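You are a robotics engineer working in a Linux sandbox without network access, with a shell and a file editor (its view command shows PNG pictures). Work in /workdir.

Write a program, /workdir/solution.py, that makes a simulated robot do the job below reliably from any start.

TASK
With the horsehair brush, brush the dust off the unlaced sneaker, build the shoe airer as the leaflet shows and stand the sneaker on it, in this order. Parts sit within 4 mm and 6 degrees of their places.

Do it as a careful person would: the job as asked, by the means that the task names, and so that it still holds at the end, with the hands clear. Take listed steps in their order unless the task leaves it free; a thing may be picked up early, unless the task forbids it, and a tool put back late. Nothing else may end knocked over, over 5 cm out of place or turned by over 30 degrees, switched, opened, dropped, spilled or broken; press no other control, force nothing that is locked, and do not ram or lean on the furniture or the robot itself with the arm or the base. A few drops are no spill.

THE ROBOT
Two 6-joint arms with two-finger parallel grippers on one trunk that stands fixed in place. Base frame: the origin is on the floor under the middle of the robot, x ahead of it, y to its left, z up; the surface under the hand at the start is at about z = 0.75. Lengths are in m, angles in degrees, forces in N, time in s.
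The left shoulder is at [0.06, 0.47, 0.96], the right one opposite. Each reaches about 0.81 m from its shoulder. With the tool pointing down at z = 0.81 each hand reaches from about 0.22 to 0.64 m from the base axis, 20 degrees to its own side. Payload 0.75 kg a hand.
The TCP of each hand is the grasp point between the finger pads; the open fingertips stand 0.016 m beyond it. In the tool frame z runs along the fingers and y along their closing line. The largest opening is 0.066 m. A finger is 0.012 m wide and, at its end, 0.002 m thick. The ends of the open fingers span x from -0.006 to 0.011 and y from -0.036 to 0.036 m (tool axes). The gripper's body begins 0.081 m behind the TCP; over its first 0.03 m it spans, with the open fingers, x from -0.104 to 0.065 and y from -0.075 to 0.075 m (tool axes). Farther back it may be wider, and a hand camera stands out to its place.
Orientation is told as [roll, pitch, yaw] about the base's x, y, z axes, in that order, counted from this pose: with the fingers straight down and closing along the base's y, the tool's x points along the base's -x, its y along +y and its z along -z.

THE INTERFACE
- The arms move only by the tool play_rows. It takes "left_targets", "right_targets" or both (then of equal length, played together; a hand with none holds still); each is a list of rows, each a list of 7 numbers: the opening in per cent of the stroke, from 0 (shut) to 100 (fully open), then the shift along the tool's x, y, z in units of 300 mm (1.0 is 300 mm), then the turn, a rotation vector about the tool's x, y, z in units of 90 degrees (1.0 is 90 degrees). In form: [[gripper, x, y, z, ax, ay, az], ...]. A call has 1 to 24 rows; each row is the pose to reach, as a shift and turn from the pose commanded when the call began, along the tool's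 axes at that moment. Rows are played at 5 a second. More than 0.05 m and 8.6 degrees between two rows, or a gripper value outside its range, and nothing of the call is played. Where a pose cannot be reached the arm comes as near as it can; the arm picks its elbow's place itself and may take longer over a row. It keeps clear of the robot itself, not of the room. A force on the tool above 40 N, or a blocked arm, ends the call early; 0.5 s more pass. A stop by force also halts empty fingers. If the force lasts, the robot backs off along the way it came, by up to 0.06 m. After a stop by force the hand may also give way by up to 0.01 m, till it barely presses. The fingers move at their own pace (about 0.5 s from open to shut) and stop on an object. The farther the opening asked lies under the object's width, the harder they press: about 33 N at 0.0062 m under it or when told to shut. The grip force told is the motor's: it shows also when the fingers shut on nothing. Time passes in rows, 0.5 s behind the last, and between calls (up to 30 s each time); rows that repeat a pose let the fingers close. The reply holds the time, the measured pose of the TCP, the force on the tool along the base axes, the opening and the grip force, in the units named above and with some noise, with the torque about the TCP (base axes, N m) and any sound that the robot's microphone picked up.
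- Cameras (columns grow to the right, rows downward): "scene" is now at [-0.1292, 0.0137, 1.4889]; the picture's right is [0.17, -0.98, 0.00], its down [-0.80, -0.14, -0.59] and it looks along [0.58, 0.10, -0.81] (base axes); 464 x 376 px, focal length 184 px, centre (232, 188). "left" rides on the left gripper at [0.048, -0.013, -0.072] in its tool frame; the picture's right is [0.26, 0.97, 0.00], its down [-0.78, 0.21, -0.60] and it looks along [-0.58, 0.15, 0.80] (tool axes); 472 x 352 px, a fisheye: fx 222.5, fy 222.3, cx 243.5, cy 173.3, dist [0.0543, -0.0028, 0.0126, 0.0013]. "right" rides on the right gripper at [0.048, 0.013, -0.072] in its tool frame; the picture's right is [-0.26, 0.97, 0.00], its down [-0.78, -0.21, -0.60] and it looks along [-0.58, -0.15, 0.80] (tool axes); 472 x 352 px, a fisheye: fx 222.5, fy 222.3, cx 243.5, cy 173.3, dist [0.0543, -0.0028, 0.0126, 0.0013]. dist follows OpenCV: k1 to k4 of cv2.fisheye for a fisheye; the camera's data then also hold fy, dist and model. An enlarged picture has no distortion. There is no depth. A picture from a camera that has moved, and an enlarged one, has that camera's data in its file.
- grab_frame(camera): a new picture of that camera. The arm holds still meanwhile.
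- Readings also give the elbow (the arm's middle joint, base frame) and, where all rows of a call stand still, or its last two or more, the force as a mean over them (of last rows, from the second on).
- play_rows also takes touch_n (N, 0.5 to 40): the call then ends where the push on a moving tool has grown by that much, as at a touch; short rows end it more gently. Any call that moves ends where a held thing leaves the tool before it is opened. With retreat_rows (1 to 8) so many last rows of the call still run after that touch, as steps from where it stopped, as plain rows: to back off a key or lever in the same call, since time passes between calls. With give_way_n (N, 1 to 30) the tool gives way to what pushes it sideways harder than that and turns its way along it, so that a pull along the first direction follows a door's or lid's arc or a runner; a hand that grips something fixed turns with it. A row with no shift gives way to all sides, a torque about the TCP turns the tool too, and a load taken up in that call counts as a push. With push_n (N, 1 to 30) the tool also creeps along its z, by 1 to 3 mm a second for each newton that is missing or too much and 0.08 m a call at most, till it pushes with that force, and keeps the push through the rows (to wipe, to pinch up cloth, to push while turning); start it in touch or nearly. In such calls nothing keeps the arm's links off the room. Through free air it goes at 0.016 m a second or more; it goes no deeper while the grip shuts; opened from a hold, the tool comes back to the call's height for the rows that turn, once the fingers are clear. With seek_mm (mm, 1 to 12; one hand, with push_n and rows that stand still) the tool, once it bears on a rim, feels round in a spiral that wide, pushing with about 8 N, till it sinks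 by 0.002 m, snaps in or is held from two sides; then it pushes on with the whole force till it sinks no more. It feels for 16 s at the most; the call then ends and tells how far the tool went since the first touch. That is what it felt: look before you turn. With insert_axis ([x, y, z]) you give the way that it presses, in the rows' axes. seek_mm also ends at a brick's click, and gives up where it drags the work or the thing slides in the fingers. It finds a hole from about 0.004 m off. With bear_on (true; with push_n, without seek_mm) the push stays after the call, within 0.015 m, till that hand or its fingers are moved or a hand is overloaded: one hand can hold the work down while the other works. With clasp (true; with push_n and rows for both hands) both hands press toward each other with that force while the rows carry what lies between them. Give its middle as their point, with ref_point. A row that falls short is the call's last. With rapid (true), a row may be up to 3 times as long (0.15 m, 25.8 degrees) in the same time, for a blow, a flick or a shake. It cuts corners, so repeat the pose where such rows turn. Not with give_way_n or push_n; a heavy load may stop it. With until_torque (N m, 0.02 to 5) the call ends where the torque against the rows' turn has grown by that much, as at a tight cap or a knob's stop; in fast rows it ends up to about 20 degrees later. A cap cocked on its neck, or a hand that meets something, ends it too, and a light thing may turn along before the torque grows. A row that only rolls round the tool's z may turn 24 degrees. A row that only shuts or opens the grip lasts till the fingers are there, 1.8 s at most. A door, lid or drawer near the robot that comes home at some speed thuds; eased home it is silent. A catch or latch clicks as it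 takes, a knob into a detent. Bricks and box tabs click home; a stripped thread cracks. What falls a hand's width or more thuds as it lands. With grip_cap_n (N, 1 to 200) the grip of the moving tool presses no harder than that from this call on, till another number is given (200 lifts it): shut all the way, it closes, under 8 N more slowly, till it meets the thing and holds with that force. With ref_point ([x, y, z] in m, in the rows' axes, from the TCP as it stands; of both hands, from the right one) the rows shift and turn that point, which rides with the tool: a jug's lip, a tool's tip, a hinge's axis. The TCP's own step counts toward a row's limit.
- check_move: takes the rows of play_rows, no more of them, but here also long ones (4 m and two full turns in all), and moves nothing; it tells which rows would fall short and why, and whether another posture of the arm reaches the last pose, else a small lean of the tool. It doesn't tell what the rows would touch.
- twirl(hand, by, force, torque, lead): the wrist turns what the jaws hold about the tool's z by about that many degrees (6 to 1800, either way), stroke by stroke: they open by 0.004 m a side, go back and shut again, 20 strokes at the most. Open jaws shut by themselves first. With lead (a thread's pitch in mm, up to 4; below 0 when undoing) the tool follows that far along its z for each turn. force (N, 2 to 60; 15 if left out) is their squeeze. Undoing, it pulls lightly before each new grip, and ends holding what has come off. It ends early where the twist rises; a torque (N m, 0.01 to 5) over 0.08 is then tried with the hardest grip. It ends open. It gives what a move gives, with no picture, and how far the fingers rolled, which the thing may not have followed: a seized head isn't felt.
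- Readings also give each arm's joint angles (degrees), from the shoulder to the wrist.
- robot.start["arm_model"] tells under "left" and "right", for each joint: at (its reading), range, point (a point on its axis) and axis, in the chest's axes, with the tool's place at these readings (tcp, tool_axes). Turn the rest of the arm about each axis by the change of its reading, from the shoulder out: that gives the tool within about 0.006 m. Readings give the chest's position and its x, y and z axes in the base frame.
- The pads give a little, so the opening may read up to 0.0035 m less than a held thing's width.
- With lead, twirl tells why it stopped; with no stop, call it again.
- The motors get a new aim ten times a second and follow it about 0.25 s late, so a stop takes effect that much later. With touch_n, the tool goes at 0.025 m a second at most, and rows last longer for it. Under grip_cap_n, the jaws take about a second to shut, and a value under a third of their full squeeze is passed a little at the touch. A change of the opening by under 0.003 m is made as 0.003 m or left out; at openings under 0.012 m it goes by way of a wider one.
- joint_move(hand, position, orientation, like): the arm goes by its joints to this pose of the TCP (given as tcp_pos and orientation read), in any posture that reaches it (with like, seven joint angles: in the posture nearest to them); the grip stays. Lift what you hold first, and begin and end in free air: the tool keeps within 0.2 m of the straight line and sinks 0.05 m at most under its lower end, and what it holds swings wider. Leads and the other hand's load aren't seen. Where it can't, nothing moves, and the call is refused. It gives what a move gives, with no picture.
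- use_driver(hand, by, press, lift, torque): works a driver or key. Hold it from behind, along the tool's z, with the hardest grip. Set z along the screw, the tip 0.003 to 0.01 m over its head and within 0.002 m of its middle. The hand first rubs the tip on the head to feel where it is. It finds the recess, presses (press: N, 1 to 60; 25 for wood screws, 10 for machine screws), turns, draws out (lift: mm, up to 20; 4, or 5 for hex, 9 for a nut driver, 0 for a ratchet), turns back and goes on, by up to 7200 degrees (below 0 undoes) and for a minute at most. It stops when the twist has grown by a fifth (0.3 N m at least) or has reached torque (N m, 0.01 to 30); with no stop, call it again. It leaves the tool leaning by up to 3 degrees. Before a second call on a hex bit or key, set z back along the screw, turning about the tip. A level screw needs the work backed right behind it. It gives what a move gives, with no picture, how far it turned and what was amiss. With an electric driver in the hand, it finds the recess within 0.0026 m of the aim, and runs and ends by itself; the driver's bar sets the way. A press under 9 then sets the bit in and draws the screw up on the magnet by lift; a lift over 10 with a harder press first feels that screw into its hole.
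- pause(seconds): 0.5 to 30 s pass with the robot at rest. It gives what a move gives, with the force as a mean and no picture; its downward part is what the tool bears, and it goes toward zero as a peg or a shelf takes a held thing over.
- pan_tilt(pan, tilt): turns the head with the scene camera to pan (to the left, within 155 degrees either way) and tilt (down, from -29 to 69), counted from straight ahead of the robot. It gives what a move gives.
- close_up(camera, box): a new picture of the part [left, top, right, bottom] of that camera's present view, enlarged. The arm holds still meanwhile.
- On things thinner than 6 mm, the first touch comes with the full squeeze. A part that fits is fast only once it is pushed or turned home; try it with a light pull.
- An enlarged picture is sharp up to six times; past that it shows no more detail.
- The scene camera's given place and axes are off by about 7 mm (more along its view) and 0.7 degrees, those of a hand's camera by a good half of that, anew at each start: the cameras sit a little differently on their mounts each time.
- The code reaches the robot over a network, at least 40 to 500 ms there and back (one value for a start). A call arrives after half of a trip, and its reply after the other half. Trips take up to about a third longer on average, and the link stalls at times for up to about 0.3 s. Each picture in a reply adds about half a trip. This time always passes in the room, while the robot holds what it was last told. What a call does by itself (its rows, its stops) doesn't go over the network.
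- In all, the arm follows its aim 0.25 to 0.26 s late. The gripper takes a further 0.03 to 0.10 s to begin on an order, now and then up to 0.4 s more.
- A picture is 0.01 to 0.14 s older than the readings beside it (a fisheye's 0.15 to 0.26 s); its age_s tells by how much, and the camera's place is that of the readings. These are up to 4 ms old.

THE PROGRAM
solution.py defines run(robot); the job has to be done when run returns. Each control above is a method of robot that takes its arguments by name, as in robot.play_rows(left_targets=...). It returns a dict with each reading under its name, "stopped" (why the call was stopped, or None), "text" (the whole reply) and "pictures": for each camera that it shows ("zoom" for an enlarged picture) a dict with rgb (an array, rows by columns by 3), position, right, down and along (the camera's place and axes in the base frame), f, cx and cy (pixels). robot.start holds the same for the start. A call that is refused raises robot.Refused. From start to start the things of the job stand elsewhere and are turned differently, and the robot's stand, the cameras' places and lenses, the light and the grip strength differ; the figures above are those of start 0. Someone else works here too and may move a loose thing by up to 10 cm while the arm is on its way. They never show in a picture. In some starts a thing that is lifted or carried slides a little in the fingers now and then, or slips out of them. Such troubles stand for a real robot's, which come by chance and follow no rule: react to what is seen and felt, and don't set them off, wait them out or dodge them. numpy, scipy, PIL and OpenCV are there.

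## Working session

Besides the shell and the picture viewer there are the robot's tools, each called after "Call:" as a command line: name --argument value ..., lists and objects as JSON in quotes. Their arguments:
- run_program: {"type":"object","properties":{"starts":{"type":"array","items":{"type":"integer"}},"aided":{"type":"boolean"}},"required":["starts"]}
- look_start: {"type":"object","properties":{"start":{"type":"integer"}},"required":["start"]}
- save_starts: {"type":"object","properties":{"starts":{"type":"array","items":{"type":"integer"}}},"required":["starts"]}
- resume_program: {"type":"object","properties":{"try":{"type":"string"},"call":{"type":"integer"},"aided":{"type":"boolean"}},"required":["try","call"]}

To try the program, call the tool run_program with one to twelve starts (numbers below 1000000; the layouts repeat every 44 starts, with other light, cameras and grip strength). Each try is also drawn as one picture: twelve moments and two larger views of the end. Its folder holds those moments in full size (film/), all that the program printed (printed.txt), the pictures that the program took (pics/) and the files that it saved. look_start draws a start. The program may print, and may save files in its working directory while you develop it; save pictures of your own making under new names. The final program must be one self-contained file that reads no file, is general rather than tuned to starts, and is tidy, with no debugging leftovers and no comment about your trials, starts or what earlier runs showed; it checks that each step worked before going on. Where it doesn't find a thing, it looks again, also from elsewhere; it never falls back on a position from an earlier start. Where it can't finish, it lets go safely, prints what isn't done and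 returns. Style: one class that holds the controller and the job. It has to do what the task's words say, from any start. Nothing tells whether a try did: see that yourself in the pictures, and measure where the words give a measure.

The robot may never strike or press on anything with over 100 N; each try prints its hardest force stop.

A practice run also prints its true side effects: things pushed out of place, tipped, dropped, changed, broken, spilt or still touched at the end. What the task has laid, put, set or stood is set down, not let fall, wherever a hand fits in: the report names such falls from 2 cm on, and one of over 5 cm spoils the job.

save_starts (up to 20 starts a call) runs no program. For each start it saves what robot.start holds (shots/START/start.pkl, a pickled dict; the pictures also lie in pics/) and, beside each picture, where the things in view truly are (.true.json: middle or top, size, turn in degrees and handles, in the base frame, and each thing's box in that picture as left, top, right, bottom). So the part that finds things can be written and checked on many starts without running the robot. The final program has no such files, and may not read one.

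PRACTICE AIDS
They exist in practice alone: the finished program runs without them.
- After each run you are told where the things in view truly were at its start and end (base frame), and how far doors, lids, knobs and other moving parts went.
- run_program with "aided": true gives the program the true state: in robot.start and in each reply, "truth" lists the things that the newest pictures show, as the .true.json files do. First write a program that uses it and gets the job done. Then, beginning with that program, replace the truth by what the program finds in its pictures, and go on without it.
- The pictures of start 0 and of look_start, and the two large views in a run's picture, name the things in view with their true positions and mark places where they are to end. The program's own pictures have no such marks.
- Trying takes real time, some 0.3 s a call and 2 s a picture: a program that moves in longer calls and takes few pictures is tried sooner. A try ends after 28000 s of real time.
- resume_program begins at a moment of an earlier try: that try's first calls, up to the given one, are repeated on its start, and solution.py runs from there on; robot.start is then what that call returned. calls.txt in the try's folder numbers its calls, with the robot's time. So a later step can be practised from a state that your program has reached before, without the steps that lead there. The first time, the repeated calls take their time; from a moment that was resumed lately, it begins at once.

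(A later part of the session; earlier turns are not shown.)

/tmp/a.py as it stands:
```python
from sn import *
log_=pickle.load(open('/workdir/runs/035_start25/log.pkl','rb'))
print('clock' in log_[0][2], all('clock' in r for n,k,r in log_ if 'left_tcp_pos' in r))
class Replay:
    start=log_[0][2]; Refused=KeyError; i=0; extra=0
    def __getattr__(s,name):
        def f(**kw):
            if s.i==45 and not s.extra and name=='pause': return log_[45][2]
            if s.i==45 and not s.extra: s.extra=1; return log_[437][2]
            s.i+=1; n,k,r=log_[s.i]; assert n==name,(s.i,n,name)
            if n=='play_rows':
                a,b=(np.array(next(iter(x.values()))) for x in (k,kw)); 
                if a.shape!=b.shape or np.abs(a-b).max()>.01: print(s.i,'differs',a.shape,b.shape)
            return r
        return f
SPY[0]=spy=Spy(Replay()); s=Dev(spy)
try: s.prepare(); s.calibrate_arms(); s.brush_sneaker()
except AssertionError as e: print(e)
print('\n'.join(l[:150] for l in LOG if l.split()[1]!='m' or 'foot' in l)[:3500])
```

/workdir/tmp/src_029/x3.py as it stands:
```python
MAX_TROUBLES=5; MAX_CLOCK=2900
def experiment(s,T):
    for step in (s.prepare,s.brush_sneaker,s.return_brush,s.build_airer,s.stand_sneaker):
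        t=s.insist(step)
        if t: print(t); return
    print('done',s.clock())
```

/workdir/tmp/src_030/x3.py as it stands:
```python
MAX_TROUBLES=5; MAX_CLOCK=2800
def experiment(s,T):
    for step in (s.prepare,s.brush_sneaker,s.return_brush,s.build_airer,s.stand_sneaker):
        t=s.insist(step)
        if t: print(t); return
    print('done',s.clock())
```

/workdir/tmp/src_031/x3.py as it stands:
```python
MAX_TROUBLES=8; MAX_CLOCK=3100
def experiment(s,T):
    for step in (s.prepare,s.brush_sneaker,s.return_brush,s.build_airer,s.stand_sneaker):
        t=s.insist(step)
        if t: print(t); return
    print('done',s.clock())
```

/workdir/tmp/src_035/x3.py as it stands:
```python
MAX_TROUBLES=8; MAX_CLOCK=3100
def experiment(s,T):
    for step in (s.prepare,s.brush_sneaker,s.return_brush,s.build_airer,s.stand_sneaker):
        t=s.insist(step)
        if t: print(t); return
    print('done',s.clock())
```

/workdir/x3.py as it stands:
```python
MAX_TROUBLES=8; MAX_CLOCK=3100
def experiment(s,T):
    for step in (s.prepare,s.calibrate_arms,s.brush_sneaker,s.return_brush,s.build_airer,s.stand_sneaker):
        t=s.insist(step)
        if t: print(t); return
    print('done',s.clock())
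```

```bash
cd /workdir; cat src/k_job* src/z_run* src/g_control*
```

```text
    # ------------------------------------------------------------ the job

    def prepare(self):
        """Calibrate the hands' cameras, get the hands out of the way and find the things."""
        for arm in self.arms[::-1]:
            self.calibrate_camera(arm)
            self.lift(arm, max(PARKED[arm.name][2, 3] - arm.tool.at[2, 3], 0), 25 * MM)
            self.park(arm)
        self.survey()
        for group, centre, extent in ((self.slats, (0.01, -0.26, 0), (0.1, 0.13)),
                                      ([self.heel_stop], (0.01, -0.32, 0), (0.1, 0.1)),
                                      ([self.brush], (0.2, -0.1, 0), (0.1, 0.12)),
                                      ([self.sneaker], (0.25, 0.15, 0), (0.12, 0.16))):
            self.find(group, apply(world(self.board), centre), extent)

    def calibrate_arms(self):
        """The foot is the mark for this, so it has to stay where it is meanwhile."""
        before = world(self.foot)
        for arm in self.arms:
            self.calibrate_arm(arm)
        self.refresh(self.foot)
        if misplaced(self.foot, before).max() > 4 * MM:
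            raise RuntimeError('the foot has been moved')

    def brush_sneaker(self):
        """The left hand holds the sneaker by one wall while the right one brushes the other side."""
        left, right = self.arms
        while self.dusty:
            if not right.held:
                self.bring(self.brush, [], [right], BRUSHING_GRASPS)
                self.rest_brush()
            sides = {patch.side for patch in self.dusty}
            grasps = [grasp for side in sides for grasp in PINCHES[-side]]
            if left.held:
                self.carry(self.sneaker, self.relay(self.sneaker, [], [left], grasps))
            grasp = self.bring(self.sneaker, [], [left], grasps).grasp
            self.watch_load(left)
            for patch in [patch for patch in self.dusty if grasp in PINCHES[-patch.side]]:
                self.clean(patch)
        if left.held:
            self.carry(self.sneaker, self.relay(self.sneaker, self.perch(), [left]))
        if np.median([patch.gain for patch in self.patches]) < 0.008:
            raise RuntimeError('the sneaker looks as dusty as before')

    def return_brush(self):
        def is_back():
            offset = gap(world(self.brush), world(self.brush.home))
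            return (self.brush in self.known and not self.arms[1].held
                    and norm(offset[:3]) < 0.04 and norm(offset[3:]) < 25 * DEG)

        if not is_back() and self.brush_places():
            self.bring(self.brush, self.brush_places(), self.arms)
        if not is_back():
            raise RuntimeError('the brush is not back in its place')

    def install(self, group, places):
        """Bring the nearest of some like things to a place, till one sits there."""
        for share in (0.62, 0.62, 0.7, 0.85, 1):
            if any(thing in self.known and sits(thing, places, share) for thing in group):
                return
            if share < 1:
                goal = world(places[0])[:3, 3]
                nearest = min(group, key=lambda thing: norm(world(thing)[:3, 3] - goal) + self.shunned.count(thing))
                self.bring(nearest, places, self.arms)
        raise RuntimeError('the %s does not sit in its place' % group[0].name)

    def build_airer(self):
        """As the leaflet shows: the sides, the heel stop at their low end, and the five slats."""
        self.refresh(self.foot)
        for k in (1, 0):
            self.install([self.sides[k]], self.slot(k))
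        self.install([self.heel_stop], self.notch(0))
        loose = list(self.slats)
        for k in range(1, 6):
            self.install(loose, self.notch(k))
            loose = [slat for slat in loose if not sits(slat, self.notch(k))]
        for bar in self.slats + [self.heel_stop]:
            self.refresh(bar)
            if not any(sits(bar, self.notch(k)) for k in range(6)):
                raise RuntimeError('the %s has left its notches' % bar.name)

    def stand_sneaker(self):
        self.install([self.sneaker], self.perch())

    def lower_blindly(self, arm, place):
        """Take a load over a place, if there is a way, and straight down till it bears on something."""
        with contextlib.suppress(RuntimeError):
            self.travel(arm, drawn_in(arm, shift(z=0.045) @ self.tool_for(arm, world(place) @ place.entry[-1])))
        tool, joints = arm.tool.at, arm.joints
        while joints is not None and self.clearance(arm, joints, arm.width, (), MM) > 0:
            tool = true_forward(arm, joints)[0]
            joints = joints_for(arm, drawn_in(arm, shift(z=-2 * MM) @ tool))
        self.go(arm, drawn_in(arm, shift(z=-4 * MM) @ tool), pace=4 * MM)

    def let_go(self, arm):
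        """Set down what a hand holds, if need be without seeing it, and park the hand."""
        thing = arm.held
        if thing and arm.width > 2.5 * MM:
            parts = [other for other in self.known if other not in (self.brush, self.sneaker)]
            places = self.vacant(thing, [arm.origin], parts) + self.shelves(thing)
            place = self.plan(thing, places, [arm]).place or arm.origin
            with contextlib.suppress(RuntimeError):
                self.put(arm, place)
            if arm.held:
                self.lower_blindly(arm, place)
        if arm.held:
            arm.held = None
            self.forget(thing)
            self.withdraw(arm)
        self.park(arm)

    def recover(self):
        """After a mishap: empty and park both hands, and look at everything anew."""
        self.shunned.append(self.grasp)
        if self.known:
            with contextlib.suppress(RuntimeError):
                self.refresh(self.foot)
        for arm in sorted(self.arms, key=lambda arm: bool(arm.held) and has_hold(arm)):
            self.let_go(arm)
            while self.lost:
                self.refresh(self.lost.pop())
        for thing in [thing for thing in self.known if thing is not self.board]:
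            with contextlib.suppress(RuntimeError):
                self.refresh(thing)

    def insist(self, step):
        """Do a step, which goes on from wherever it has got to. Returns the trouble, if it lasts."""
        for attempt in range(12):
            try:
                if attempt:
                    self.recover()
                return step()
            except (RuntimeError, self.robot.Refused) as error:
                trouble = str(error)
            if self.time > PATIENCE:
                break
        return trouble

    def work(self):
        steps = {'finding the things': self.prepare, 'calibrating the arms': self.calibrate_arms,
                 'brushing the sneaker': self.brush_sneaker, 'putting the brush back': self.return_brush,
                 'building the airer': self.build_airer, 'standing the sneaker on it': self.stand_sneaker}
        for k, step in enumerate(steps.values()):
            trouble = self.insist(step)
            if trouble:
                for arm in self.arms:
                    with contextlib.suppress(RuntimeError, self.robot.Refused):
                        self.let_go(arm)
                print('Stopped, as %s. Not done: %s.' % (trouble, ', '.join(list(steps)[k:])))
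                return
        print('The sneaker is brushed and stands on the airer.')


def run(robot):
    ShoeCare(robot).work()
# ---------------------------------------------------------------- the controller and the job

PARKED = {'left': shift(0.28, 0.66, 1.08) @ spin(z=40) @ DOWN,
          'right': shift(0.33, -0.55, 1.13) @ spin(z=-40) @ DOWN}
ON_TABLE, ASLANT = spread([3, 3, 0], [0, 0, 2]), spread(3, 5)
# Offsets of the brush from a patch: before and after a rub, and the farthest, with their points.
STAND_OFF = np.array([0, 0, 45]) * MM
STROKE_ENDS = [(3, np.array([0, 6, -13]) * MM), (12, np.array([0, 0, -13]) * MM)]
HEAD_DOUBT = spread([4, 4, 10], 0.45)
MOUNT_DOUBT = spread([3, 3, 5], 0.3)
VIEW_DOUBT = spread(1.5, 0.3)
PATIENCE = 6000  # seconds after which a step that goes wrong isn't tried again


class ShoeCare:
    """The controller and the job. A step that goes wrong raises RuntimeError."""

    def __init__(self, robot):
        self.robot = robot
        self.arms = [make_arm(robot.start, name) for name in ('left', 'right')]
        self.head = frame()
        self.board = make_thing('board', BOARD, CLEATS, **FIXTURE_KIND)
        self.foot = make_thing('foot', FOOT, **FIXTURE_KIND)
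        self.sides = [make_thing('side', SIDE, **SIDE_KIND) for _ in range(2)]
        self.heel_stop = make_thing('heel stop', HEEL_STOP, **HEEL_STOP_KIND)
        self.slats = [make_thing('slat', SLAT, **SLAT_KIND) for _ in range(5)]
        self.brush = make_thing('brush', *BRUSH, **BRUSH_KIND)
        self.sneaker = make_thing('sneaker', *SNEAKER, **SNEAKER_KIND)
        self.table, self.platform = frame(shape=TABLE), frame(shape=PLATFORM)
        self.room = [self.table, self.platform, frame(shape=SHOULDERS)]
        self.known, self.lost = [], []
        self.patches = make_patches()
        self.dusty = list(self.patches)
        self.pans = itertools.cycle((0, 15, -15))
        self.grasp, self.shunned = None, []
        self.moving = False
        self.read(robot.start)

    # ------------------------------------------------------------ moving

    def read(self, reply):
        self.time = reply['clock']
        for arm in self.arms:
            arm.width = reply[arm.name + '_gripper_width']
            set_joints(arm, reading(reply, arm.name), np.array(reply[arm.name + '_joint angles'])[JOINTS] * DEG)

    def partner(self, arm):
        return self.arms[arm is self.arms[0]]

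    def drive(self, arm, path):
        """Play postures as rows, each with its lead."""
        start, old_trail = arm.joints, arm.trail
        bias = arm.aim - start - lead(arm, start, old_trail)
        place, trail, aims = start, old_trail, []
        for joints in path:
            moves = np.abs(joints - place) > 0.04 * DEG
            place, trail = np.where(moves, joints, place), np.where(moves, np.sign(joints - place), trail)
            if not aims and np.abs(trail - old_trail).max() > 1:
                aims.append(start + bias + lead(arm, start, trail))
            aims.append(place + bias + lead(arm, place, trail))
        self.play(arm, aims)
        arm.trail = trail

    def play(self, arm, aims):
        """Send the motors' aims as rows that aren't too long, and keep track of what is commanded."""
        chain = [arm.aim]
        for aim in aims:
            step = gap(forward(arm, chain[-1])[0], forward(arm, aim)[0])
            count = 1 + int(max(norm(step[:3]) / 0.047, norm(step[3:]) / 0.14))
            chain += list(np.linspace(chain[-1], aim, count + 1)[1:])
        for first in range(1, len(chain), 24):
            part, start = chain[first:first + 24], arm.joints
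            back = inverse(forward(arm, arm.aim)[0])
            steps = [gap(np.eye(4), back @ forward(arm, aim)[0]) for aim in part]
            rows = [[100 * arm.opening / STROKE, *step[:3] / 0.3, *step[3:] / (90 * DEG)]
                    for step in steps]
            reply = self.robot.play_rows(**{arm.name + '_targets': np.array(rows).tolist()})
            self.read(reply)
            self.moving = True
            if reply['stopped']:
                arm.trail = np.sign(arm.joints - start)
                arm.aim = arm.joints + lead(arm, arm.joints, arm.trail)
                raise RuntimeError('the %s hand was stopped' % arm.name)
            arm.aim = part[-1]

    def go(self, arm, *corners, pace=8 * MM):
        """Take the tool along straight lines through poses. Returns the posture planned for the last."""
        path = path_through(arm, arm.joints, corners, pace)
        if path is None:
            raise RuntimeError('a pose is out of the %s hand\'s reach' % arm.name)
        self.drive(arm, path)
        return path[-1]

    def lift(self, arm, height, pace=8 * MM):
        self.go(arm, drawn_in(arm, shift(z=height) @ arm.tool.at), pace=pace)

    def settle(self, arm):
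        """Take the lead out of the motors' aim, so that an arm which is to stay doesn't creep on."""
        self.play(arm, [arm.aim - FRICTION * arm.trail])
        arm.trail = np.zeros(6)

    def grip(self, arm, opening, rows=3):
        arm.opening = opening
        self.play(arm, [arm.aim] * rows)

    def clearance(self, arm, joints, width, spared=(), enough=25 * MM):
        """The least gap between an arm, with what it holds, and all else. The fingers and their
        load may come near the spared things."""
        set_body(arm, joints, width)
        load = arm.held.parts if arm.held else []
        moving = arm.body + [arm.pod] + load
        others = [other for other in self.in_sight() if other not in moving]
        (low, high), (other_low, other_high) = bounds_of(moving), bounds_of(others)
        apart = np.maximum(low[:, None] - other_high, other_low - high[:, None]).max(2)
        for i, j in np.argwhere(apart < enough):
            if enough > 0 and not (others[j] in spared and moving[i] in arm.fingers + load):
                enough = distance(moving[i], others[j], enough)
        set_body(arm, arm.joints, arm.width)
        return enough

    def route(self, arm, target, margins=(0, 20 * MM, 2 * MM)):
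        """Postures that lead up, across and down to a pose, as low as these legs keep their
        margins; or None."""
        start, width = arm.tool.at, arm.width if arm.held else arm.opening
        lowest, highest = sorted((start[2, 3], target[2, 3]))
        for level in np.arange(min(highest, lowest + 0.06), 1.2, 0.02):
            path = [arm.joints]
            corners = [drawn_in(arm, shift(z=max(level - end[2, 3], 0)) @ end) for end in (start, target)]
            for corner, margin in zip(corners + [target], margins):
                leg = path_through(arm, path[-1], [corner], 35 * MM)
                if leg is None or margin and any(self.clearance(arm, joints, width, (), margin) < margin
                                                 for joints in leg + path[-1:]):
                    break
                path += leg
            else:
                return path[1:]
        return None

    def travel(self, arm, target):
        for margins in ((2, 20, 2), (2, 6, 2), (0, 20, 2), (0, 4, 1)):
            path = self.route(arm, target, np.array(margins) * MM)
            if path:
                return self.drive(arm, eased(arm, path))
        raise RuntimeError('no free way for the %s hand' % arm.name)

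    def park(self, arm):
        """Take a hand out of the other one's way and out of the scene camera's view."""
        if norm(gap(arm.tool.at, PARKED[arm.name])[:3]) > 0.04:
            self.travel(arm, PARKED[arm.name])
```

```bash
cd /workdir; sed -i 's/return log_\[437\]\[2\]/return log_[436][2]/; s/; s.brush_sneaker()//' /tmp/a.py; cp /tmp/a.py tmp/rp.py; (cd tmp; timeout 150 ../py rp.py > rp.txt 2>&1 &) ; cat py; timeout 170 ./py mock.py bras 12 2>&1 | cut -c1-700; cat tmp/rp.txt
```

```text
#!/bin/bash
cd /workdir; PYTHONPATH=$PYTHONPATH:/workdir python3 "$@"
12 brush:L8 >0,-60 brush:R3 sneak:L14 >190,220 sneak:L16 >190,220 [993s] >0,-60 brush:L1 >190,-65 [59s] side:L1 >58,0 side:L1 >-58,0 heel :L16/lean-30 >0,110 slat:L7 >0,66 slat:L2 >0,22 slat:L2/lean-10 >0,-22 slat:L4/lean-10 >0,-66 slat:R4/lean-10 >0,-110 [288s] sneak:L9 >0,-34 [33s] cpu 94 pics 252
python3.13: can't open file '/workdir/rp.py': [Errno 2] No such file or directory
```

```bash
cd /workdir; cat src/h_see*; cat src/i_handle* | head -150
```

```text
    # ------------------------------------------------------------ looking

    def steady(self):
        """Let the arms come to rest, for a picture is older than the readings beside it."""
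        if self.moving:
            self.read(self.robot.pause(seconds=0.5))
            self.moving = False

    def hand_view(self, arm):
        self.steady()
        picture = self.robot.grab_frame(camera=arm.name)['pictures'][arm.name]
        set_joints(arm, camera_pose(picture) @ inverse(arm.mount), arm.joints)
        return make_view(picture, arm.camera)

    def head_view(self, points):
        """The scene camera's enlarged picture of some points."""
        pixels = project(self.overview, points)[0]
        size = np.array(self.overview.rgb.shape[1::-1])
        half = size * np.clip((np.ptp(pixels, axis=0) / size).max(), 1 / 6, 0.99) / 2
        middle = np.clip((pixels.min(0) + pixels.max(0)) / 2, half, size - half)
        reply = self.robot.close_up(camera='scene', box=np.r_[middle - half, middle + half].tolist())
        return make_view(reply['pictures']['zoom'], self.head)

    def view_of(self, thing, margin=10 * MM):
        corners = apply(world(thing), thing.corners)
        return self.head_view(np.vstack([corners + step for step in block((-1, 1), (-1, 1), (0, 1)) / MM * margin]))

    def in_sight(self):
        return (self.room + [part for thing in self.known for part in thing.parts]
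                + [part for arm in self.arms for part in arm.body])

    def measure(self, views, things, loose, arm=None, least=0.6, wider=1, tries=24):
        """Fit the loose frames, and an arm's tool, to the views, with their doubts made wider.
        Tells whether enough of each thing's edges were met; if not, nothing changes."""
        free = [(node, wider * scale) for node, scale in loose]
        if arm:
            rates, doubt = tool_rates(arm), arm.doubt + 0.02 * (wider - 1) * np.diag(ERRORS ** 2)
            free.append((arm.tool, np.linalg.cholesky(rates @ doubt @ rates.T)))
        homes = [node.at for node, _ in free]
        wanted = [part for other in self.known for part in other.parts] + (arm.fingers if arm else [])
        result = fit(views, self.in_sight(), wanted, free, math.ceil(tries * wider))
        for thing, most in zip(things, (result.support + 0.1, 1)):
            own = [part in thing.parts for part in wanted]
            share = result.met[own].sum() / max(result.count[own].sum(), 20)
            if min(share, most) < least * thing.sharpness:
                for (node, _), home in zip(free, homes):
                    node.at = home
                return False
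        if arm:
            arm.doubt = doubt
            learn(arm, result.doubt[-1])
        return True

    def calibrate_camera(self, arm):
        """Find how the hand's camera sits on its mount, from the fingers at two openings."""
        views = []
        for opening in (STROKE / 3, STROKE):
            self.grip(arm, opening, 5)
            views.append(self.hand_view(arm))
            for part in arm.body[:4]:
                views[-1].own.append(frame(inverse(arm.tool.at) @ world(part), arm.tool, part.shape))
        fingers = views[0].own[:2] + views[1].own[:2]
        fits = []
        for x, y in ((0, 0), (0, 4), (0, -4), (4, 0), (-4, 0)):
            arm.camera.at = arm.mount @ shift(x * MM, y * MM)
            for tries in (64, 1):
                result = fit(views, [self.table], fingers, [(arm.camera, MOUNT_DOUBT)], tries)
            fits.append((result.met.sum() / max(result.count.sum(), 20), arm.camera.at))
        share, arm.camera.at = max(fits, key=lambda pair: pair[0])
        if share < 0.6:
            raise RuntimeError('the %s camera does not show its fingers' % arm.name)

    def calibrate_arm(self, arm):
        """Learn the errors of an arm's readings from views of the foot in unlike postures."""
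        side, seen = math.copysign(1, arm.points[0, 1]), 0
        arm.errors, arm.doubt = np.zeros(len(ERRORS)), np.diag(ERRORS ** 2)
        set_body(arm, arm.joints, arm.width)
        for roll, pitch, yaw in ((0, 0, 0), (-35, 0, 70), (0, -35, -50), (-15, 15, -20), (-15, -15, 30)):
            target = drawn_in(arm, world(self.foot) @ shift(0, 0, 0.17)
                              @ spin(side * roll, pitch) @ spin(z=side * yaw) @ DOWN)
            if self.route(arm, target):
                self.travel(arm, target)
                seen += self.measure([self.hand_view(arm)], [self.foot], [], arm, 0.75, tries=96)
            if seen == 3:
                return self.park(arm)
        raise RuntimeError('the %s hand does not see the foot' % arm.name)

    def survey(self):
        """Find the board with the foot and the sides, and with them the scene camera's place. If the
        edge of the robot's platform is near enough to show beside them, measure that too."""
        self.read(self.robot.pan_tilt(pan=next(self.pans), tilt=55))
        picture = self.robot.grab_frame(camera='scene')['pictures']['scene']
        self.head.at = camera_pose(picture)
        self.overview = make_view(picture, self.head)
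        self.foot.parent, self.foot.at = None, shift(0.42, 0.05, BOARD_TOP)
        places = search(self.overview, [frame(shape=TABLE), frame(self.foot.at, None, BOARD), self.foot],
                        self.foot, (0.2, 0.35), 5 * MM, range(-12, 13, 4), 3)
        self.known = [self.board, self.foot] + self.sides
        for thing, x, y in zip(self.known[1:], (0, -0.05, 0.05), (0, 0.275, 0.275)):
            thing.parent, thing.at = self.board, shift(x, y)
        for _, self.board.at in places:
            views = [self.head_view(apply(self.board.at, block((-130, 130), (y - 160, y + 160), (0, 50))))
                     for y in (280, 0, -280)]
            loose = [(self.board, spread([8, 8, 0], [0, 0, 1])), (self.head, HEAD_DOUBT)]
            loose += [(thing, spread([1, 1.5, 0], [0, 0, 0.3])) for thing in self.known[1:]]
            if self.measure(views, [self.foot], loose, tries=64):
                fit(views, self.in_sight(), [self.platform], [(self.platform, spread([8, 0, 0], [0, 0, 0.8]))], 96)
                self.room[3:] = [frame(None, self.board, KEEP_OUT)]
                return
        self.known = []
        raise RuntimeError('the board with the foot was not found')

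    def ground(self, thing, eye):
        """Move a thing along the line of sight to the lowest place where it is in nothing else, or
        would be after a nudge."""
        corners = apply(thing.at, thing.corners)
        ray = (eye - corners.mean(0)) / (eye - corners.mean(0))[2]
        thing.at = shift(*ray * (TABLE_TOP - corners[:, 2].min())) @ thing.at
        supports = [part for other in self.known for part in other.parts]
        for _ in range(50):
            for x, y in np.array([(0, 0), (5, 0), (-5, 0), (0, 5), (0, -5)]) * MM:
                if all(distance(frame(shift(x, y) @ thing.at, None, part.shape), other, 0) > -1.2 * MM
                       for other in supports for part in thing.parts[:2]):
                    return
            thing.at = shift(*ray * 2 * MM) @ thing.at

    def candidates(self, views, like, probe, centre, extent, count, rests):
        """Poses, each with a score, at which a probe fits one of some views and agrees with the rest."""
        things = self.in_sight() + probe.parts

        def share(result, views):
            in_full = sum(len(visible_edges(view, probe.parts, probe.parts).points) for view in views)
            return result.met.sum() / max(result.count.sum(), 0.5 * in_full, 20) / like.sharpness

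        def fitted(view, at, doubt, tries):
            probe.at = at
            self.ground(probe, world(view.camera)[:3, 3])
            result = fit([view], things, probe.parts, [(probe, doubt)], tries)
            result.at, result.share = probe.at, share(result, [view])
            return result

        for view, (rest, doubt, doubtful) in itertools.product(views, rests):
            probe.at = shift(*centre[:2], (TABLE_TOP + BOARD_TOP) / 2) @ resting(probe, rest)
            for _, probe.at in search(view, things, probe, extent, like.grain, like.yaws, count):
                if not self.is_new(probe, view) or fitted(view, probe.at, 2 * doubt, 32).share < 0.5:
                    continue
                # Only its few end points tell where a bar is along its length.
                slid = [fitted(view, at, doubt, 8) for at in [probe.at @ shift(x * MM) for x in range(-21, 22, 7)]]
                result = fitted(view, max(slid, key=lambda result: 2 * result.share + result.support).at, doubt, 1)
                if min(result.share - doubtful, result.support / like.sharpness) < 0.75:
                    continue
                score, camera = search(view, things, probe, (0, 0), like.grain, [0], 1)[0][0], views[-1].camera.at
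                for scale, tries in ((3 * doubt, 64), (doubt, 8)) * (len(views) - 1):
                    result = fit(views, things, probe.parts, [(probe, scale), (views[-1].camera, VIEW_DOUBT)], tries)
                agreement, views[-1].camera.at = share(result, views) - doubtful, camera
                if score > 0.2 and agreement > 0.65:
                    yield len(views) * agreement + score + result.support + math.log(result.met.sum()) / 2, probe.at

    def is_new(self, probe, view):
        return not any(in_line(world(view.camera)[:3, 3], probe, other) for other in self.known
                       if other not in (self.board, self.foot))

    def spot(self, views, group, centre, extent, fallen):
        """Search views for like things that are not known; for fallen ones also aslant and toppled.
        Those found become known; the others are returned."""
        like, missing = group[0], list(group)
        probe = make_thing(like.name, *(part.shape for part in like.parts))
        rests = [(spin(), ON_TABLE, 0)] + [(rest, ASLANT, 0.08) for rest in like.rests] * fallen
        places = self.candidates(views, like, probe, centre, extent, 3 + 2 * len(group), rests)
        for _, probe.at in sorted(places, key=lambda place: -place[0]):
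            if missing and any(self.is_new(probe, view) for view in views):
                thing = missing.pop(0)
                flip = like.yaws.stop == 180 and world(thing)[:3, 0] @ probe.at[:3, 0] < 0
                thing.parent, thing.at = None, probe.at @ spin(z=180 * flip)
                self.known.append(thing)
        return missing

    def second_view(self, centre):
        """A list with a picture of a spot from above and aside, if an empty hand can get there."""
        for arm in sorted(self.arms, key=lambda arm: norm(arm.points[1] - centre)):
            target = drawn_in(arm, shift(*centre + (-0.03, math.copysign(0.09, arm.points[1, 1]), 0.2)) @ DOWN)
            if not arm.held and norm(target[:2, 3] - centre[:2]) < 0.24 and self.route(arm, target):
                arm.opening = STROKE
                self.travel(arm, target)
                view = self.hand_view(arm)
                self.measure([view], [self.board], [], arm, 0.4, tries=64)
                view.camera = frame(world(view.camera))
                view.own = [frame(world(part), None, part.shape) for part in arm.body[:4]]
                self.park(arm)
                return [view]
        return []

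    def find(self, group, centre, extent, fallen=False):
        """Find like things round a centre, else anywhere on and behind the board. A hand's camera
        helps where the scene camera fails, and tells the slant of a thing that may have toppled."""
        self.known = [thing for thing in self.known if thing not in group]
        tiles = apply(world(self.board), list(itertools.product((0, 0.22), (-0.33, -0.11, 0.11, 0.33), [0])))
        tiles = [(tile, (0.13, 0.13)) for tile in tiles[norm(tiles - centre).argsort()]]
        first = fallen and len(group[0].rests) > 1
        looks = [(first, centre, extent), (not first, centre, extent)]
        looks += [(first, *tile) for tile in tiles] + [(not first, *tile) for tile in tiles[:3]]
        for by_hand, middle, extent in looks:
            reach = np.array(extent) + np.abs(group[0].shape.corners).max()
            middle = np.r_[middle[:2], TABLE_TOP]
            views = [self.head_view(middle + block((-1, 1), (-1, 1), (0, 1)) / MM * (*reach, 0.03))]
            group = self.spot(views + (self.second_view(middle) if by_hand else []), group, middle, extent, fallen)
            if not group:
                return
        raise RuntimeError('the %s was not found' % group[0].name)

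    def forget(self, thing):
        """Have a thing that no hand holds searched for anew."""
        if all(arm.held is not thing for arm in self.arms):
            attach(thing, None)
            self.known.remove(thing)
            self.lost.append(thing)

    def find_airer(self):
        """Search for the foot, with all that is on it, round where it was. Tells whether it was found."""
        foot, view = self.foot, self.view_of(self.foot, 0.1)
        attach(foot, None)
        home = foot.at
        for _, foot.at in search(view, self.in_sight(), foot, (0.11, 0.11), foot.grain, foot.yaws, 4):
            if any(self.measure([view], [foot], [(foot, ON_TABLE)], None, 0.6, wider) for wider in (1, 3)):
                return True
        foot.at = home
        return False

    def is_there(self, thing):
        """Measure a thing about where it was. The parts of the airer hide each other, so less of
        them has to show."""
        view = self.view_of(thing, 20 * MM)
        tests = [(0.75, 1), (0.75, 3.5)] + [(0.5, 0.3, 1)] * hangs_on(thing, self.foot)
        return any(self.measure([view], [thing], [(thing, ON_TABLE)], None, *test) for test in tests)

    def refresh(self, thing):
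        """Measure a thing that no hand holds, and search for it if it isn't where it was."""
        if thing in self.known and (self.is_there(thing) or hangs_on(thing, self.foot)
                                    and self.find_airer() and self.is_there(thing)):
            return
        if thing is self.foot:
            raise RuntimeError('the foot was not found')
        self.find([thing], world(thing)[:3, 3], (0.12, 0.12), fallen=True)
    # ------------------------------------------------------------ places

    def slot(self, k, cost=0):
        return [make_place(shift((2 * k - 1) * SLOT_X, 0, SLOT_FLOOR), self.foot, SLIDE_IN, cost)]

    def notch(self, k):
        """Where a bar lies in a pair of notches, either way round. A hand that bears down slides
        outward a little, so it aims short."""
        ends = [apply(inverse(world(self.foot)) @ world(side), np.r_[0, NOTCHES[k]] * MM)
                for side in self.sides]
        yaw = math.atan2(*(ends[1] - ends[0])[1::-1]) / DEG
        middle = shift(0, (ends[0][1] + ends[1][1]) / 2, SLOT_FLOOR + NOTCHES[k][1] * MM)
        return [make_place(middle @ spin(z=yaw + flip), self.foot, [shift(x * MM) @ step for step in DROP_IN])
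                for flip, x in ((0, -0.9), (180, 0.9))]

    def perch(self):
        """Where the sneaker stands: toe up the slope of the slats, heel at the heel stop."""
        return [make_place(shift(0, -33.6 * MM, 72.9 * MM) @ spin(y=-7.85, z=-90), self.foot, BACK_IN)]

    def brush_places(self):
        """Where the brush was, and near enough to that for a hand that hardly reaches."""
        home = world(self.brush.home)
        return self.vacant(self.brush, [
            make_place(shift(x, y) @ home, None, [step @ lean for step in LAY_DOWN],
                       cost + math.hypot(x, y) / 0.01)
            for x, y in ((0, 0), (-0.012, 0), (-0.025, 0), (-0.015, -0.02), (-0.015, 0.02))
            for cost, lean in BRUSH_LEANS[:5]])

    def shelves(self, thing):
        """Where a thing may wait for another hand or another grasp."""
        if thing is self.sneaker:
            return self.vacant(thing, [
                make_place(shift(x, y, TABLE_TOP - BOARD_TOP) @ spin(z=yaw), self.board, cost=5 * (x - y + 0.05))
                for x in (0.19, 0.22) for y in (0.14, 0.18, 0.22) for yaw in (-105, -90, -75, 75, 90, 105)])
        if thing is self.brush:
            return self.vacant(thing, [make_place(shift(0, y, SLOT_FLOOR) @ spin(z=yaw), self.foot)
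                                       for y in (-0.06, 0, 0.06) for yaw in (-110, -90, -70, 70, 90, 110)],
                               [self.board, self.foot])
        if thing in self.sides:
            return self.slot(self.sides.index(thing), cost=5)
        flat = [make_place(shift(-0.02, -0.175) @ spin(z=yaw), self.board) for yaw in (0, 180)]
        return self.vacant(thing, flat + [place for k in range(1, 6) for place in self.notch(k)],
                           [self.board] + self.sides)

    def vacant(self, thing, places, supports=()):
        """The places at which a thing is clear of all others, and of the brush's own place."""
        others = [other for other in self.known if other is not thing and other not in supports]
        if self.brush.home and thing is not self.brush:
            others.append(frame(None, self.brush.home, self.brush.shape))
        return [place for place in places if all(
            distance(frame(None, place, part.shape), other, 9 * MM) > 8 * MM
            for part in thing.parts[:2] for other in others)]

    # ------------------------------------------------------------ planning

    def strain(self, arm, thing, grasp, at, taking=False):
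        """The cost of having a hand open round a thing at a pose; infinite if it can't be there.
        In taking it, the hand has to keep clear of the thing, too."""
        tool = at @ grasp.at
        above = backed_off(tool, 0.045)
        joints = joints_for(arm, tool) if within_reach(arm, tool) and within_reach(arm, above) else None
        if joints is None or leeway(arm, joints) < 6 * DEG or joints_for(arm, above) is None:
            return math.inf
        before = arm.held, thing.parent, thing.at
        arm.held, thing.parent, thing.at = None, None, at if taking else shift(z=-1)
        room = self.clearance(arm, joints, grasp.gape, [self.table, self.board] + thing.parts, 15 * MM)
        arm.held, thing.parent, thing.at = before
        if room < 2 * MM:
            return math.inf
        return 30 * MM / room - 2 + max(0, stretch(arm, tool) - 0.57) / 0.015 + abs(joints[5]) / 2

    def holds(self, thing, start, arms, grasps):
        """The ways to get hold of a thing at a pose, or where it is if none is given. Each comes
        with the least that it can cost, the cheapest first."""
        for arm in arms:
            if start is None and arm.held is thing:
                return [(0, arm, Record(at=inverse(arm.hold.at @ thing.at), gape=arm.grasp.gape, leans=[]))]
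        free = [arm for arm in arms if arm.held is None or arm.held is thing]
        return sorted(((grasp.cost + 2 * self.shunned.count(grasp), arm, grasp)
                       for arm in free for grasp in (thing.grasps if grasps is None else grasps)), key=lambda way: way[0])

    def plan(self, thing, places, arms, grasps=None, start=None):
        """The cheapest way for one hand to take a thing to one of some places, or just to take it."""
        best = Record(cost=math.inf, place=None)
        holds, start = self.holds(thing, start, arms, grasps), world(thing) if start is None else start
        goals = [(place, world(place) @ place.entry[-1])
                 for place in sorted(places, key=COST) if place.cost < math.inf]
        for least, arm, grasp in holds:
            near = [(place, goal) for place, goal in goals if within_reach(arm, goal @ grasp.at)]
            if places and not (near and least + near[0][0].cost < best.cost - 0.5):
                continue
            cost, lean = math.inf if grasp.leans else 0, None
            for more, tilt in grasp.leans:
                if least + more < min(cost, best.cost - 0.5):
                    total = least + more + self.strain(arm, thing, grasp, start @ tilt, taking=True)
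                    cost, lean = (total, tilt) if total < cost else (cost, lean)
            for place, goal in near or [(None, None)]:
                total = cost
                if place and cost + place.cost < best.cost - 0.5:
                    total += place.cost + self.strain(arm, thing, grasp, goal)
                    total += norm(turn_of(goal @ inverse(start))) / 3
                elif place:
                    break
                if total < best.cost:
                    best = Record(cost=total, arm=arm, grasp=grasp, lean=lean, place=place)
        return best

    # ------------------------------------------------------------ handling

    def watch(self, arm, thing):
        """Measure a thing that a hand is about to take."""
        self.steady()
        view = self.view_of(thing, 40 * MM) if thing is self.sneaker else self.hand_view(arm)
        level = spread([2, 2, 0.3], [0.2, 0.2, 1.5])
        tests = [(level, 0.68, 1), (level, 0.72, 3)] if world(thing)[2, 2] > 0.9995 else [(ASLANT, 0.72, 1)]
        if not any(self.measure([view], [thing], [(thing, doubt)], arm, *test)
                   for doubt, *test in tests + [(ASLANT, 0.75, 2)]):
            self.forget(thing)
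            raise RuntimeError('the %s is not where it was' % thing.name)

    def watch_load(self, arm, place=None):
        """Measure how a thing sits in the fingers, and where the hand and the airer are.
        Returns the last picture."""
        thing = arm.held
        self.steady()
        self.check_load(arm)
        views = [] if thing is self.sneaker else [self.hand_view(arm)]
        if place or thing in (self.sneaker, self.brush):
            views.append(self.view_of(thing, 30 * MM if place else 5 * MM))
        things, loose = [thing], [(arm.hold, thing.play)]
        if place and place.parent is self.foot:
            things.append(self.foot)
            loose.append((self.foot, spread([1, 1, 0], [0, 0, 0.4])))
        hold = arm.hold.at
        guesses = [(0, 1)] + [(swing, 4) for swing in (0, 20, -20, 40, -40)]
        for least, count in ((0.75, 6), (0.62, 6), (0.52, 2)):
            for swing, wider in guesses[:count]:
                arm.hold.at = spin(y=swing) @ hold
                if self.measure(views, things, loose, arm, least, wider):
                    return views[-1]
        raise RuntimeError('the %s has shifted in the fingers' % thing.name)

    def check_load(self, arm):
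        if not has_hold(arm):
            raise RuntimeError('the %s is not in the fingers' % arm.held.name)

    def tool_for(self, arm, at):
        """The tool's pose that brings a hand's load to a pose."""
        return at @ inverse(arm.hold.at @ arm.held.at)
```

```bash
cd /workdir; timeout 100 ./py -u tmp/rp.py 2>&1 | cut -c1-170 | tail -40; rm -f m0*.jpg cp_*.pkl
```

```text
True True
35 differs (22, 7) (22, 7)
#21  m foot OK 1044/1103 s0.83 (305 42 756.0 y0.6)   board[4.6 1.9 0.  0.  0.  0.6] [-2.1 -0.5  0.9  0.4 -0.2 -0.2] 1.2s
#21 FIND slat
#22 FOUND (306 -128 756.0 y0.7)up[0. 0. 1.] (307 -171 756.0 y0.5)up[0. 0. 1.] (308 -257 756.0 y0.5)up[0. 0. 1.] (307 -214 756.0 y0.5)up[0. 0. 1.] (308
#22 FIND heel stop
#23 FOUND (309 -344 756.0 y0.4)up[0. 0. 1.] 4s
#23 FIND brush
#24 FOUND (484 -56 750.0 y69.1)up[0. 0. 1.] 2s
#24 FIND sneaker
#25 FOUND (567 194 749.0 y-65.8)up[0. 0. 1.] 3s
#28  m foot OK 345/389 s0.90 (305 42 756.0 y0.6)  tool[-16.1  -0.7   4.   -3.3   0.1   2.5] 1.0s
#31  m foot OK 484/571 s0.83 (305 42 756.0 y0.6)  tool[-1.3  2.4 -1.2  0.2 -0.7  0.5] 0.7s
#34  m foot OK 244/265 s0.86 (305 42 756.0 y0.6)  tool[-0.5 -1.   1.2 -0.   0.1  0.1] 0.5s
#38  m foot OK 338/390 s0.84 (305 42 756.0 y0.6)  tool[-9.6  5.8  4.8  0.   0.7  2.7] 1.0s
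#41  m foot OK 541/587 s0.75 (305 42 756.0 y0.6)  tool[ 0.1 -0.4 -0.7 -0.2  0.2  0.3] 0.7s
#44  m foot OK 241/267 s0.89 (305 42 756.0 y0.6)  tool[-0.7  1.9  0.9 -0.   0.1 -0.1] 0.5s
#46  m foot OK 920/974 s0.92 (305 42 756.0 y0.6)   foot[ 0.   0.1  0.   0.   0.  -0. ] 0.4s
```

```bash
cd /workdir; sed -i "1s/.*/MAX_TROUBLES=8; MAX_CLOCK=3300; MAX_WALL=$(( $(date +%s) + 5580 ))/" x3.py; head -1 x3.py; cp -r src tmp/src_038; ./mk.sh x3.py
```

```text
MAX_TROUBLES=8; MAX_CLOCK=3300; MAX_WALL=1798202031
2046 solution.py
```

Call:
run_program --starts '[28,29,30,31]'

```text
start 28: the program ran to its end; ended at 2152 s after 868 calls; force stops 0; side effects: none; picture: runs/038_start28/film.png
truly, at the start (base frame, m): horsehair brush middle [0.489, -0.118, 0.771], turned -87.0 degrees; unlaced sneaker middle [0.576, 0.125, 0.814], turned -54.0 degrees; notched airer side middle [0.265, 0.26, 0.794], turned -90.0 degrees; notched airer side middle [0.365, 0.26, 0.794], turned -90.0 degrees; heel stop middle [0.315, -0.4, 0.777], turned -90.0 degrees; airer slat middle [0.315, -0.357, 0.763], turned -90.0 degrees; airer slat middle [0.315, -0.314, 0.763], turned -90.0 degrees; airer slat middle [0.315, -0.271, 0.763], turned -90.0 degrees; airer slat middle [0.315, -0.228, 0.763], turned -90.0 degrees; airer slat middle [0.315, -0.185, 0.763], turned -90.0 degrees; airer foot middle [0.315, -0.015, 0.765], turned -90.0 degrees; airer parts board middle [0.315, -0.015, 0.759], turned -90.0 degrees; shoe stacker middle [0.591, -0.295, 0.824], turned -92.0 degrees; laced sneaker middle [0.582, -0.293, 0.805], turned 6.0 degrees; tin lid middle [0.53, -0.485, 0.767], turned -80.0 degrees; polish tin middle [0.53, -0.485, 0.759], turned -80.0 degrees
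truly, at the end (base frame, m): horsehair brush middle [0.491, -0.12, 0.771], turned -87.0 degrees; unlaced sneaker middle [0.507, 0.206, 0.814], turned -90.0 degrees; notched airer side middle [0.265, 0.26, 0.794], turned -90.0 degrees; notched airer side middle [0.374, -0.016, 0.798], turned -90.0 degrees; heel stop middle [0.315, -0.4, 0.777], turned -90.0 degrees; airer slat middle [0.315, -0.357, 0.763], turned -90.0 degrees; airer slat middle [0.315, -0.314, 0.763], turned -90.0 degrees; airer slat middle [0.315, -0.271, 0.763], turned -90.0 degrees; airer slat middle [0.315, -0.228, 0.763], turned -90.0 degrees; airer slat middle [0.315, -0.185, 0.763], turned -90.0 degrees; small spray bottle trigger middle [0.475, -0.615, 0.93], turned to -0.0 degrees (shut 0.0, open 20.0); airer parts board middle [0.315, -0.015, 0.759], turned -90.0 degrees; airer foot middle [0.315, -0.015, 0.765], turned -90.0 degrees; leaflet middle [0.322, -0.641, 0.883], turned -90.0 degrees; small spray bottle middle [0.505, -0.61, 0.862], turned 10.0 degrees; tin lid middle [0.53, -0.485, 0.767], turned -80.0 degrees
truly, parts that move: small spray bottle trigger turns from 0 (shut) to 20 (open) degrees: -0 at the start, -0 to -0 on the way, -0 at the end
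solution.py:1978: RuntimeWarning: All-NaN slice encountered
  log('CLEAN',s.patches.index(patch),'gain %.3f'%patch.gain,(np.nanmedian(d,1)*1000).round(),np.isfinite(d).sum(1),'holds',*[mmdeg(gap(np.eye(4),a.hold.at)).round() for a in s.arms],'t=%.0f'%s.clock())
too many troubles

start 29: the program ran to its end; ended at 2233 s after 1007 calls; force stops 0; side effects: none; picture: runs/038_start29/film.png
truly, at the start (base frame, m): horsehair brush middle [0.575, -0.048, 0.771], turned -93.0 degrees; unlaced sneaker middle [0.634, 0.214, 0.814], turned -85.0 degrees; notched airer side middle [0.365, 0.36, 0.794], turned -90.0 degrees; notched airer side middle [0.465, 0.36, 0.794], turned -90.0 degrees; heel stop middle [0.415, -0.3, 0.777], turned -90.0 degrees; airer slat middle [0.415, -0.257, 0.763], turned -90.0 degrees; airer slat middle [0.415, -0.214, 0.763], turned -90.0 degrees; airer slat middle [0.415, -0.171, 0.763], turned -90.0 degrees; airer slat middle [0.415, -0.128, 0.763], turned -90.0 degrees; airer slat middle [0.415, -0.085, 0.763], turned -90.0 degrees; airer foot middle [0.415, 0.085, 0.765], turned -90.0 degrees; airer parts board middle [0.415, 0.085, 0.759], turned -90.0 degrees; shoe stacker middle [0.691, -0.195, 0.824], turned -92.0 degrees; laced sneaker middle [0.682, -0.193, 0.805], turned 6.0 degrees; leaflet middle [0.41, -0.54, 0.883], turned -90.0 degrees
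truly, at the end (base frame, m): horsehair brush middle [0.568, -0.05, 0.771], turned -92.0 degrees; unlaced sneaker middle [0.606, 0.306, 0.814], turned -92.0 degrees; notched airer side middle [0.358, 0.087, 0.798], turned -90.0 degrees; notched airer side middle [0.473, 0.087, 0.798], turned -90.0 degrees; heel stop middle [0.416, 0.197, 0.816], turned -90.0 degrees; airer slat middle [0.415, -0.257, 0.763], turned -90.0 degrees; airer slat middle [0.415, -0.214, 0.763], turned -90.0 degrees; airer slat middle [0.415, -0.171, 0.763], turned -90.0 degrees; airer slat middle [0.415, 0.021, 0.827], turned -90.0 degrees; airer slat middle [0.414, 0.153, 0.808], turned -90.0 degrees; airer foot middle [0.415, 0.086, 0.765], turned -90.0 degrees; airer parts board middle [0.415, 0.085, 0.759], turned -90.0 degrees; leaflet middle [0.41, -0.54, 0.883], turned -90.0 degrees; shoe stacker middle [0.691, -0.195, 0.824], turned -92.0 degrees; laced sneaker middle [0.682, -0.193, 0.805], turned 6.0 degrees; microfibre cloth middle [0.77, -0.047, 0.762], its own corners [[0.702, -0.101, 0.757], [0.782, 0.015, 0.768], [0.886, -0.024, 0.752], [0.746, 0.041, 0.768]], 44% lying open
truly, parts that move: small spray bottle trigger turns from 0 (shut) to 20 (open) degrees: -0 at the start, -0 to -0 on the way, -0 at the end
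too many troubles

start 30: the program ran to its end; ended at 2147 s after 831 calls; force stops 0; side effects: sneaker is still touched; picture: runs/038_start30/film.png
truly, at the start (base frame, m): horsehair brush middle [0.551, -0.048, 0.771], turned -109.0 degrees; unlaced sneaker middle [0.593, 0.177, 0.814], turned -88.0 degrees; notched airer side middle [0.315, 0.31, 0.794], turned -90.0 degrees; notched airer side middle [0.415, 0.31, 0.794], turned -90.0 degrees; heel stop middle [0.365, -0.35, 0.777], turned -90.0 degrees; airer slat middle [0.365, -0.307, 0.763], turned -90.0 degrees; airer slat middle [0.365, -0.264, 0.763], turned -90.0 degrees; airer slat middle [0.365, -0.221, 0.763], turned -90.0 degrees; airer slat middle [0.365, -0.178, 0.763], turned -90.0 degrees; airer slat middle [0.365, -0.135, 0.763], turned -90.0 degrees; airer foot middle [0.365, 0.035, 0.765], turned -90.0 degrees; airer parts board middle [0.365, 0.035, 0.759], turned -90.0 degrees; shoe stacker middle [0.641, -0.245, 0.824], turned -92.0 degrees; laced sneaker middle [0.632, -0.243, 0.805], turned 6.0 degrees; small spray bottle trigger middle [0.525, -0.565, 0.93], turned to -0.0 degrees (shut 0.0, open 20.0); tin lid middle [0.58, -0.435, 0.767], turned -80.0 degrees
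truly, at the end (base frame, m): horsehair brush middle [0.326, -0.292, 0.931], turned -118.0 degrees; unlaced sneaker middle [0.332, 0.063, 0.861], turned -152.0 degrees; notched airer side middle [0.315, 0.31, 0.794], turned -90.0 degrees; notched airer side middle [0.415, 0.31, 0.794], turned -90.0 degrees; heel stop middle [0.365, -0.35, 0.777], turned -90.0 degrees; airer slat middle [0.365, -0.307, 0.763], turned -90.0 degrees; airer slat middle [0.365, -0.264, 0.763], turned -90.0 degrees; airer slat middle [0.365, -0.221, 0.763], turned -90.0 degrees; airer slat middle [0.365, -0.178, 0.763], turned -90.0 degrees; airer slat middle [0.365, -0.135, 0.763], turned -90.0 degrees; airer foot middle [0.367, 0.036, 0.765], turned -90.0 degrees; airer parts board middle [0.365, 0.035, 0.759], turned -90.0 degrees; shoe stacker middle [0.641, -0.245, 0.824], turned -92.0 degrees; laced sneaker middle [0.632, -0.243, 0.805], turned 6.0 degrees; tin lid middle [0.58, -0.435, 0.767], turned -80.0 degrees; polish tin middle [0.58, -0.435, 0.759], turned -80.0 degrees
truly, parts that move: small spray bottle trigger turns from 0 (shut) to 20 (open) degrees: -0 at the start, -0 to -0 on the way, -0 at the end
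too many troubles

start 31: the program ran to its end; ended at 2167 s after 1032 calls; force stops 0; side effects: air slat1 is still touched; picture: runs/038_start31/film.png
truly, at the start (base frame, m): horsehair brush middle [0.55, 0.033, 0.771], turned -102.0 degrees; unlaced sneaker middle [0.608, 0.285, 0.814], turned -98.0 degrees; notched airer side middle [0.315, 0.36, 0.794], turned -90.0 degrees; notched airer side middle [0.415, 0.36, 0.794], turned -90.0 degrees; heel stop middle [0.393, -0.304, 0.777], turned -93.0 degrees; airer slat middle [0.365, -0.257, 0.763], turned -90.0 degrees; airer slat middle [0.365, -0.214, 0.763], turned -90.0 degrees; airer slat middle [0.365, -0.171, 0.763], turned -90.0 degrees; airer slat middle [0.365, -0.128, 0.763], turned -90.0 degrees; airer slat middle [0.365, -0.085, 0.763], turned -90.0 degrees; airer foot middle [0.365, 0.085, 0.765], turned -90.0 degrees; airer parts board middle [0.365, 0.085, 0.759], turned -90.0 degrees; shoe stacker middle [0.641, -0.195, 0.824], turned -92.0 degrees; laced sneaker middle [0.632, -0.193, 0.805], turned 6.0 degrees; tin lid middle [0.58, -0.385, 0.767], turned -80.0 degrees; polish tin middle [0.58, -0.385, 0.759], turned -80.0 degrees
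truly, at the end (base frame, m): horsehair brush middle [0.556, 0.033, 0.771], turned -103.0 degrees; unlaced sneaker middle [0.559, 0.306, 0.814], turned -90.0 degrees; notched airer side middle [0.308, 0.085, 0.798], turned -90.0 degrees; notched airer side middle [0.424, 0.085, 0.798], turned -90.0 degrees; heel stop middle [0.364, 0.195, 0.816], turned -90.0 degrees; airer slat middle [0.365, -0.257, 0.765], turned -90.0 degrees; airer slat middle [0.366, 0.02, 0.827], turned -90.0 degrees; airer slat middle [0.367, 0.064, 0.821], turned -90.0 degrees; airer slat middle [0.366, 0.107, 0.814], turned -90.0 degrees; airer slat middle [0.366, 0.151, 0.808], turned -90.0 degrees; tin lid middle [0.58, -0.385, 0.767], turned -80.0 degrees; polish tin middle [0.58, -0.385, 0.759], turned -80.0 degrees; laced sneaker middle [0.632, -0.193, 0.805], turned 6.0 degrees; shoe stacker middle [0.641, -0.195, 0.824], turned -92.0 degrees; leaflet middle [0.36, -0.54, 0.883], turned -90.0 degrees; small spray bottle middle [0.555, -0.51, 0.862], turned 10.0 degrees
truly, parts that move: small spray bottle trigger turns from 0 (shut) to 20 (open) degrees: -0 at the start, -0 to -0 on the way, -0 at the end; shoe dryer switch turns from -8 (shut) to 8 (open) degrees: -8 at the start, -8 to -8 on the way, -8 at the end
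too many troubles
```

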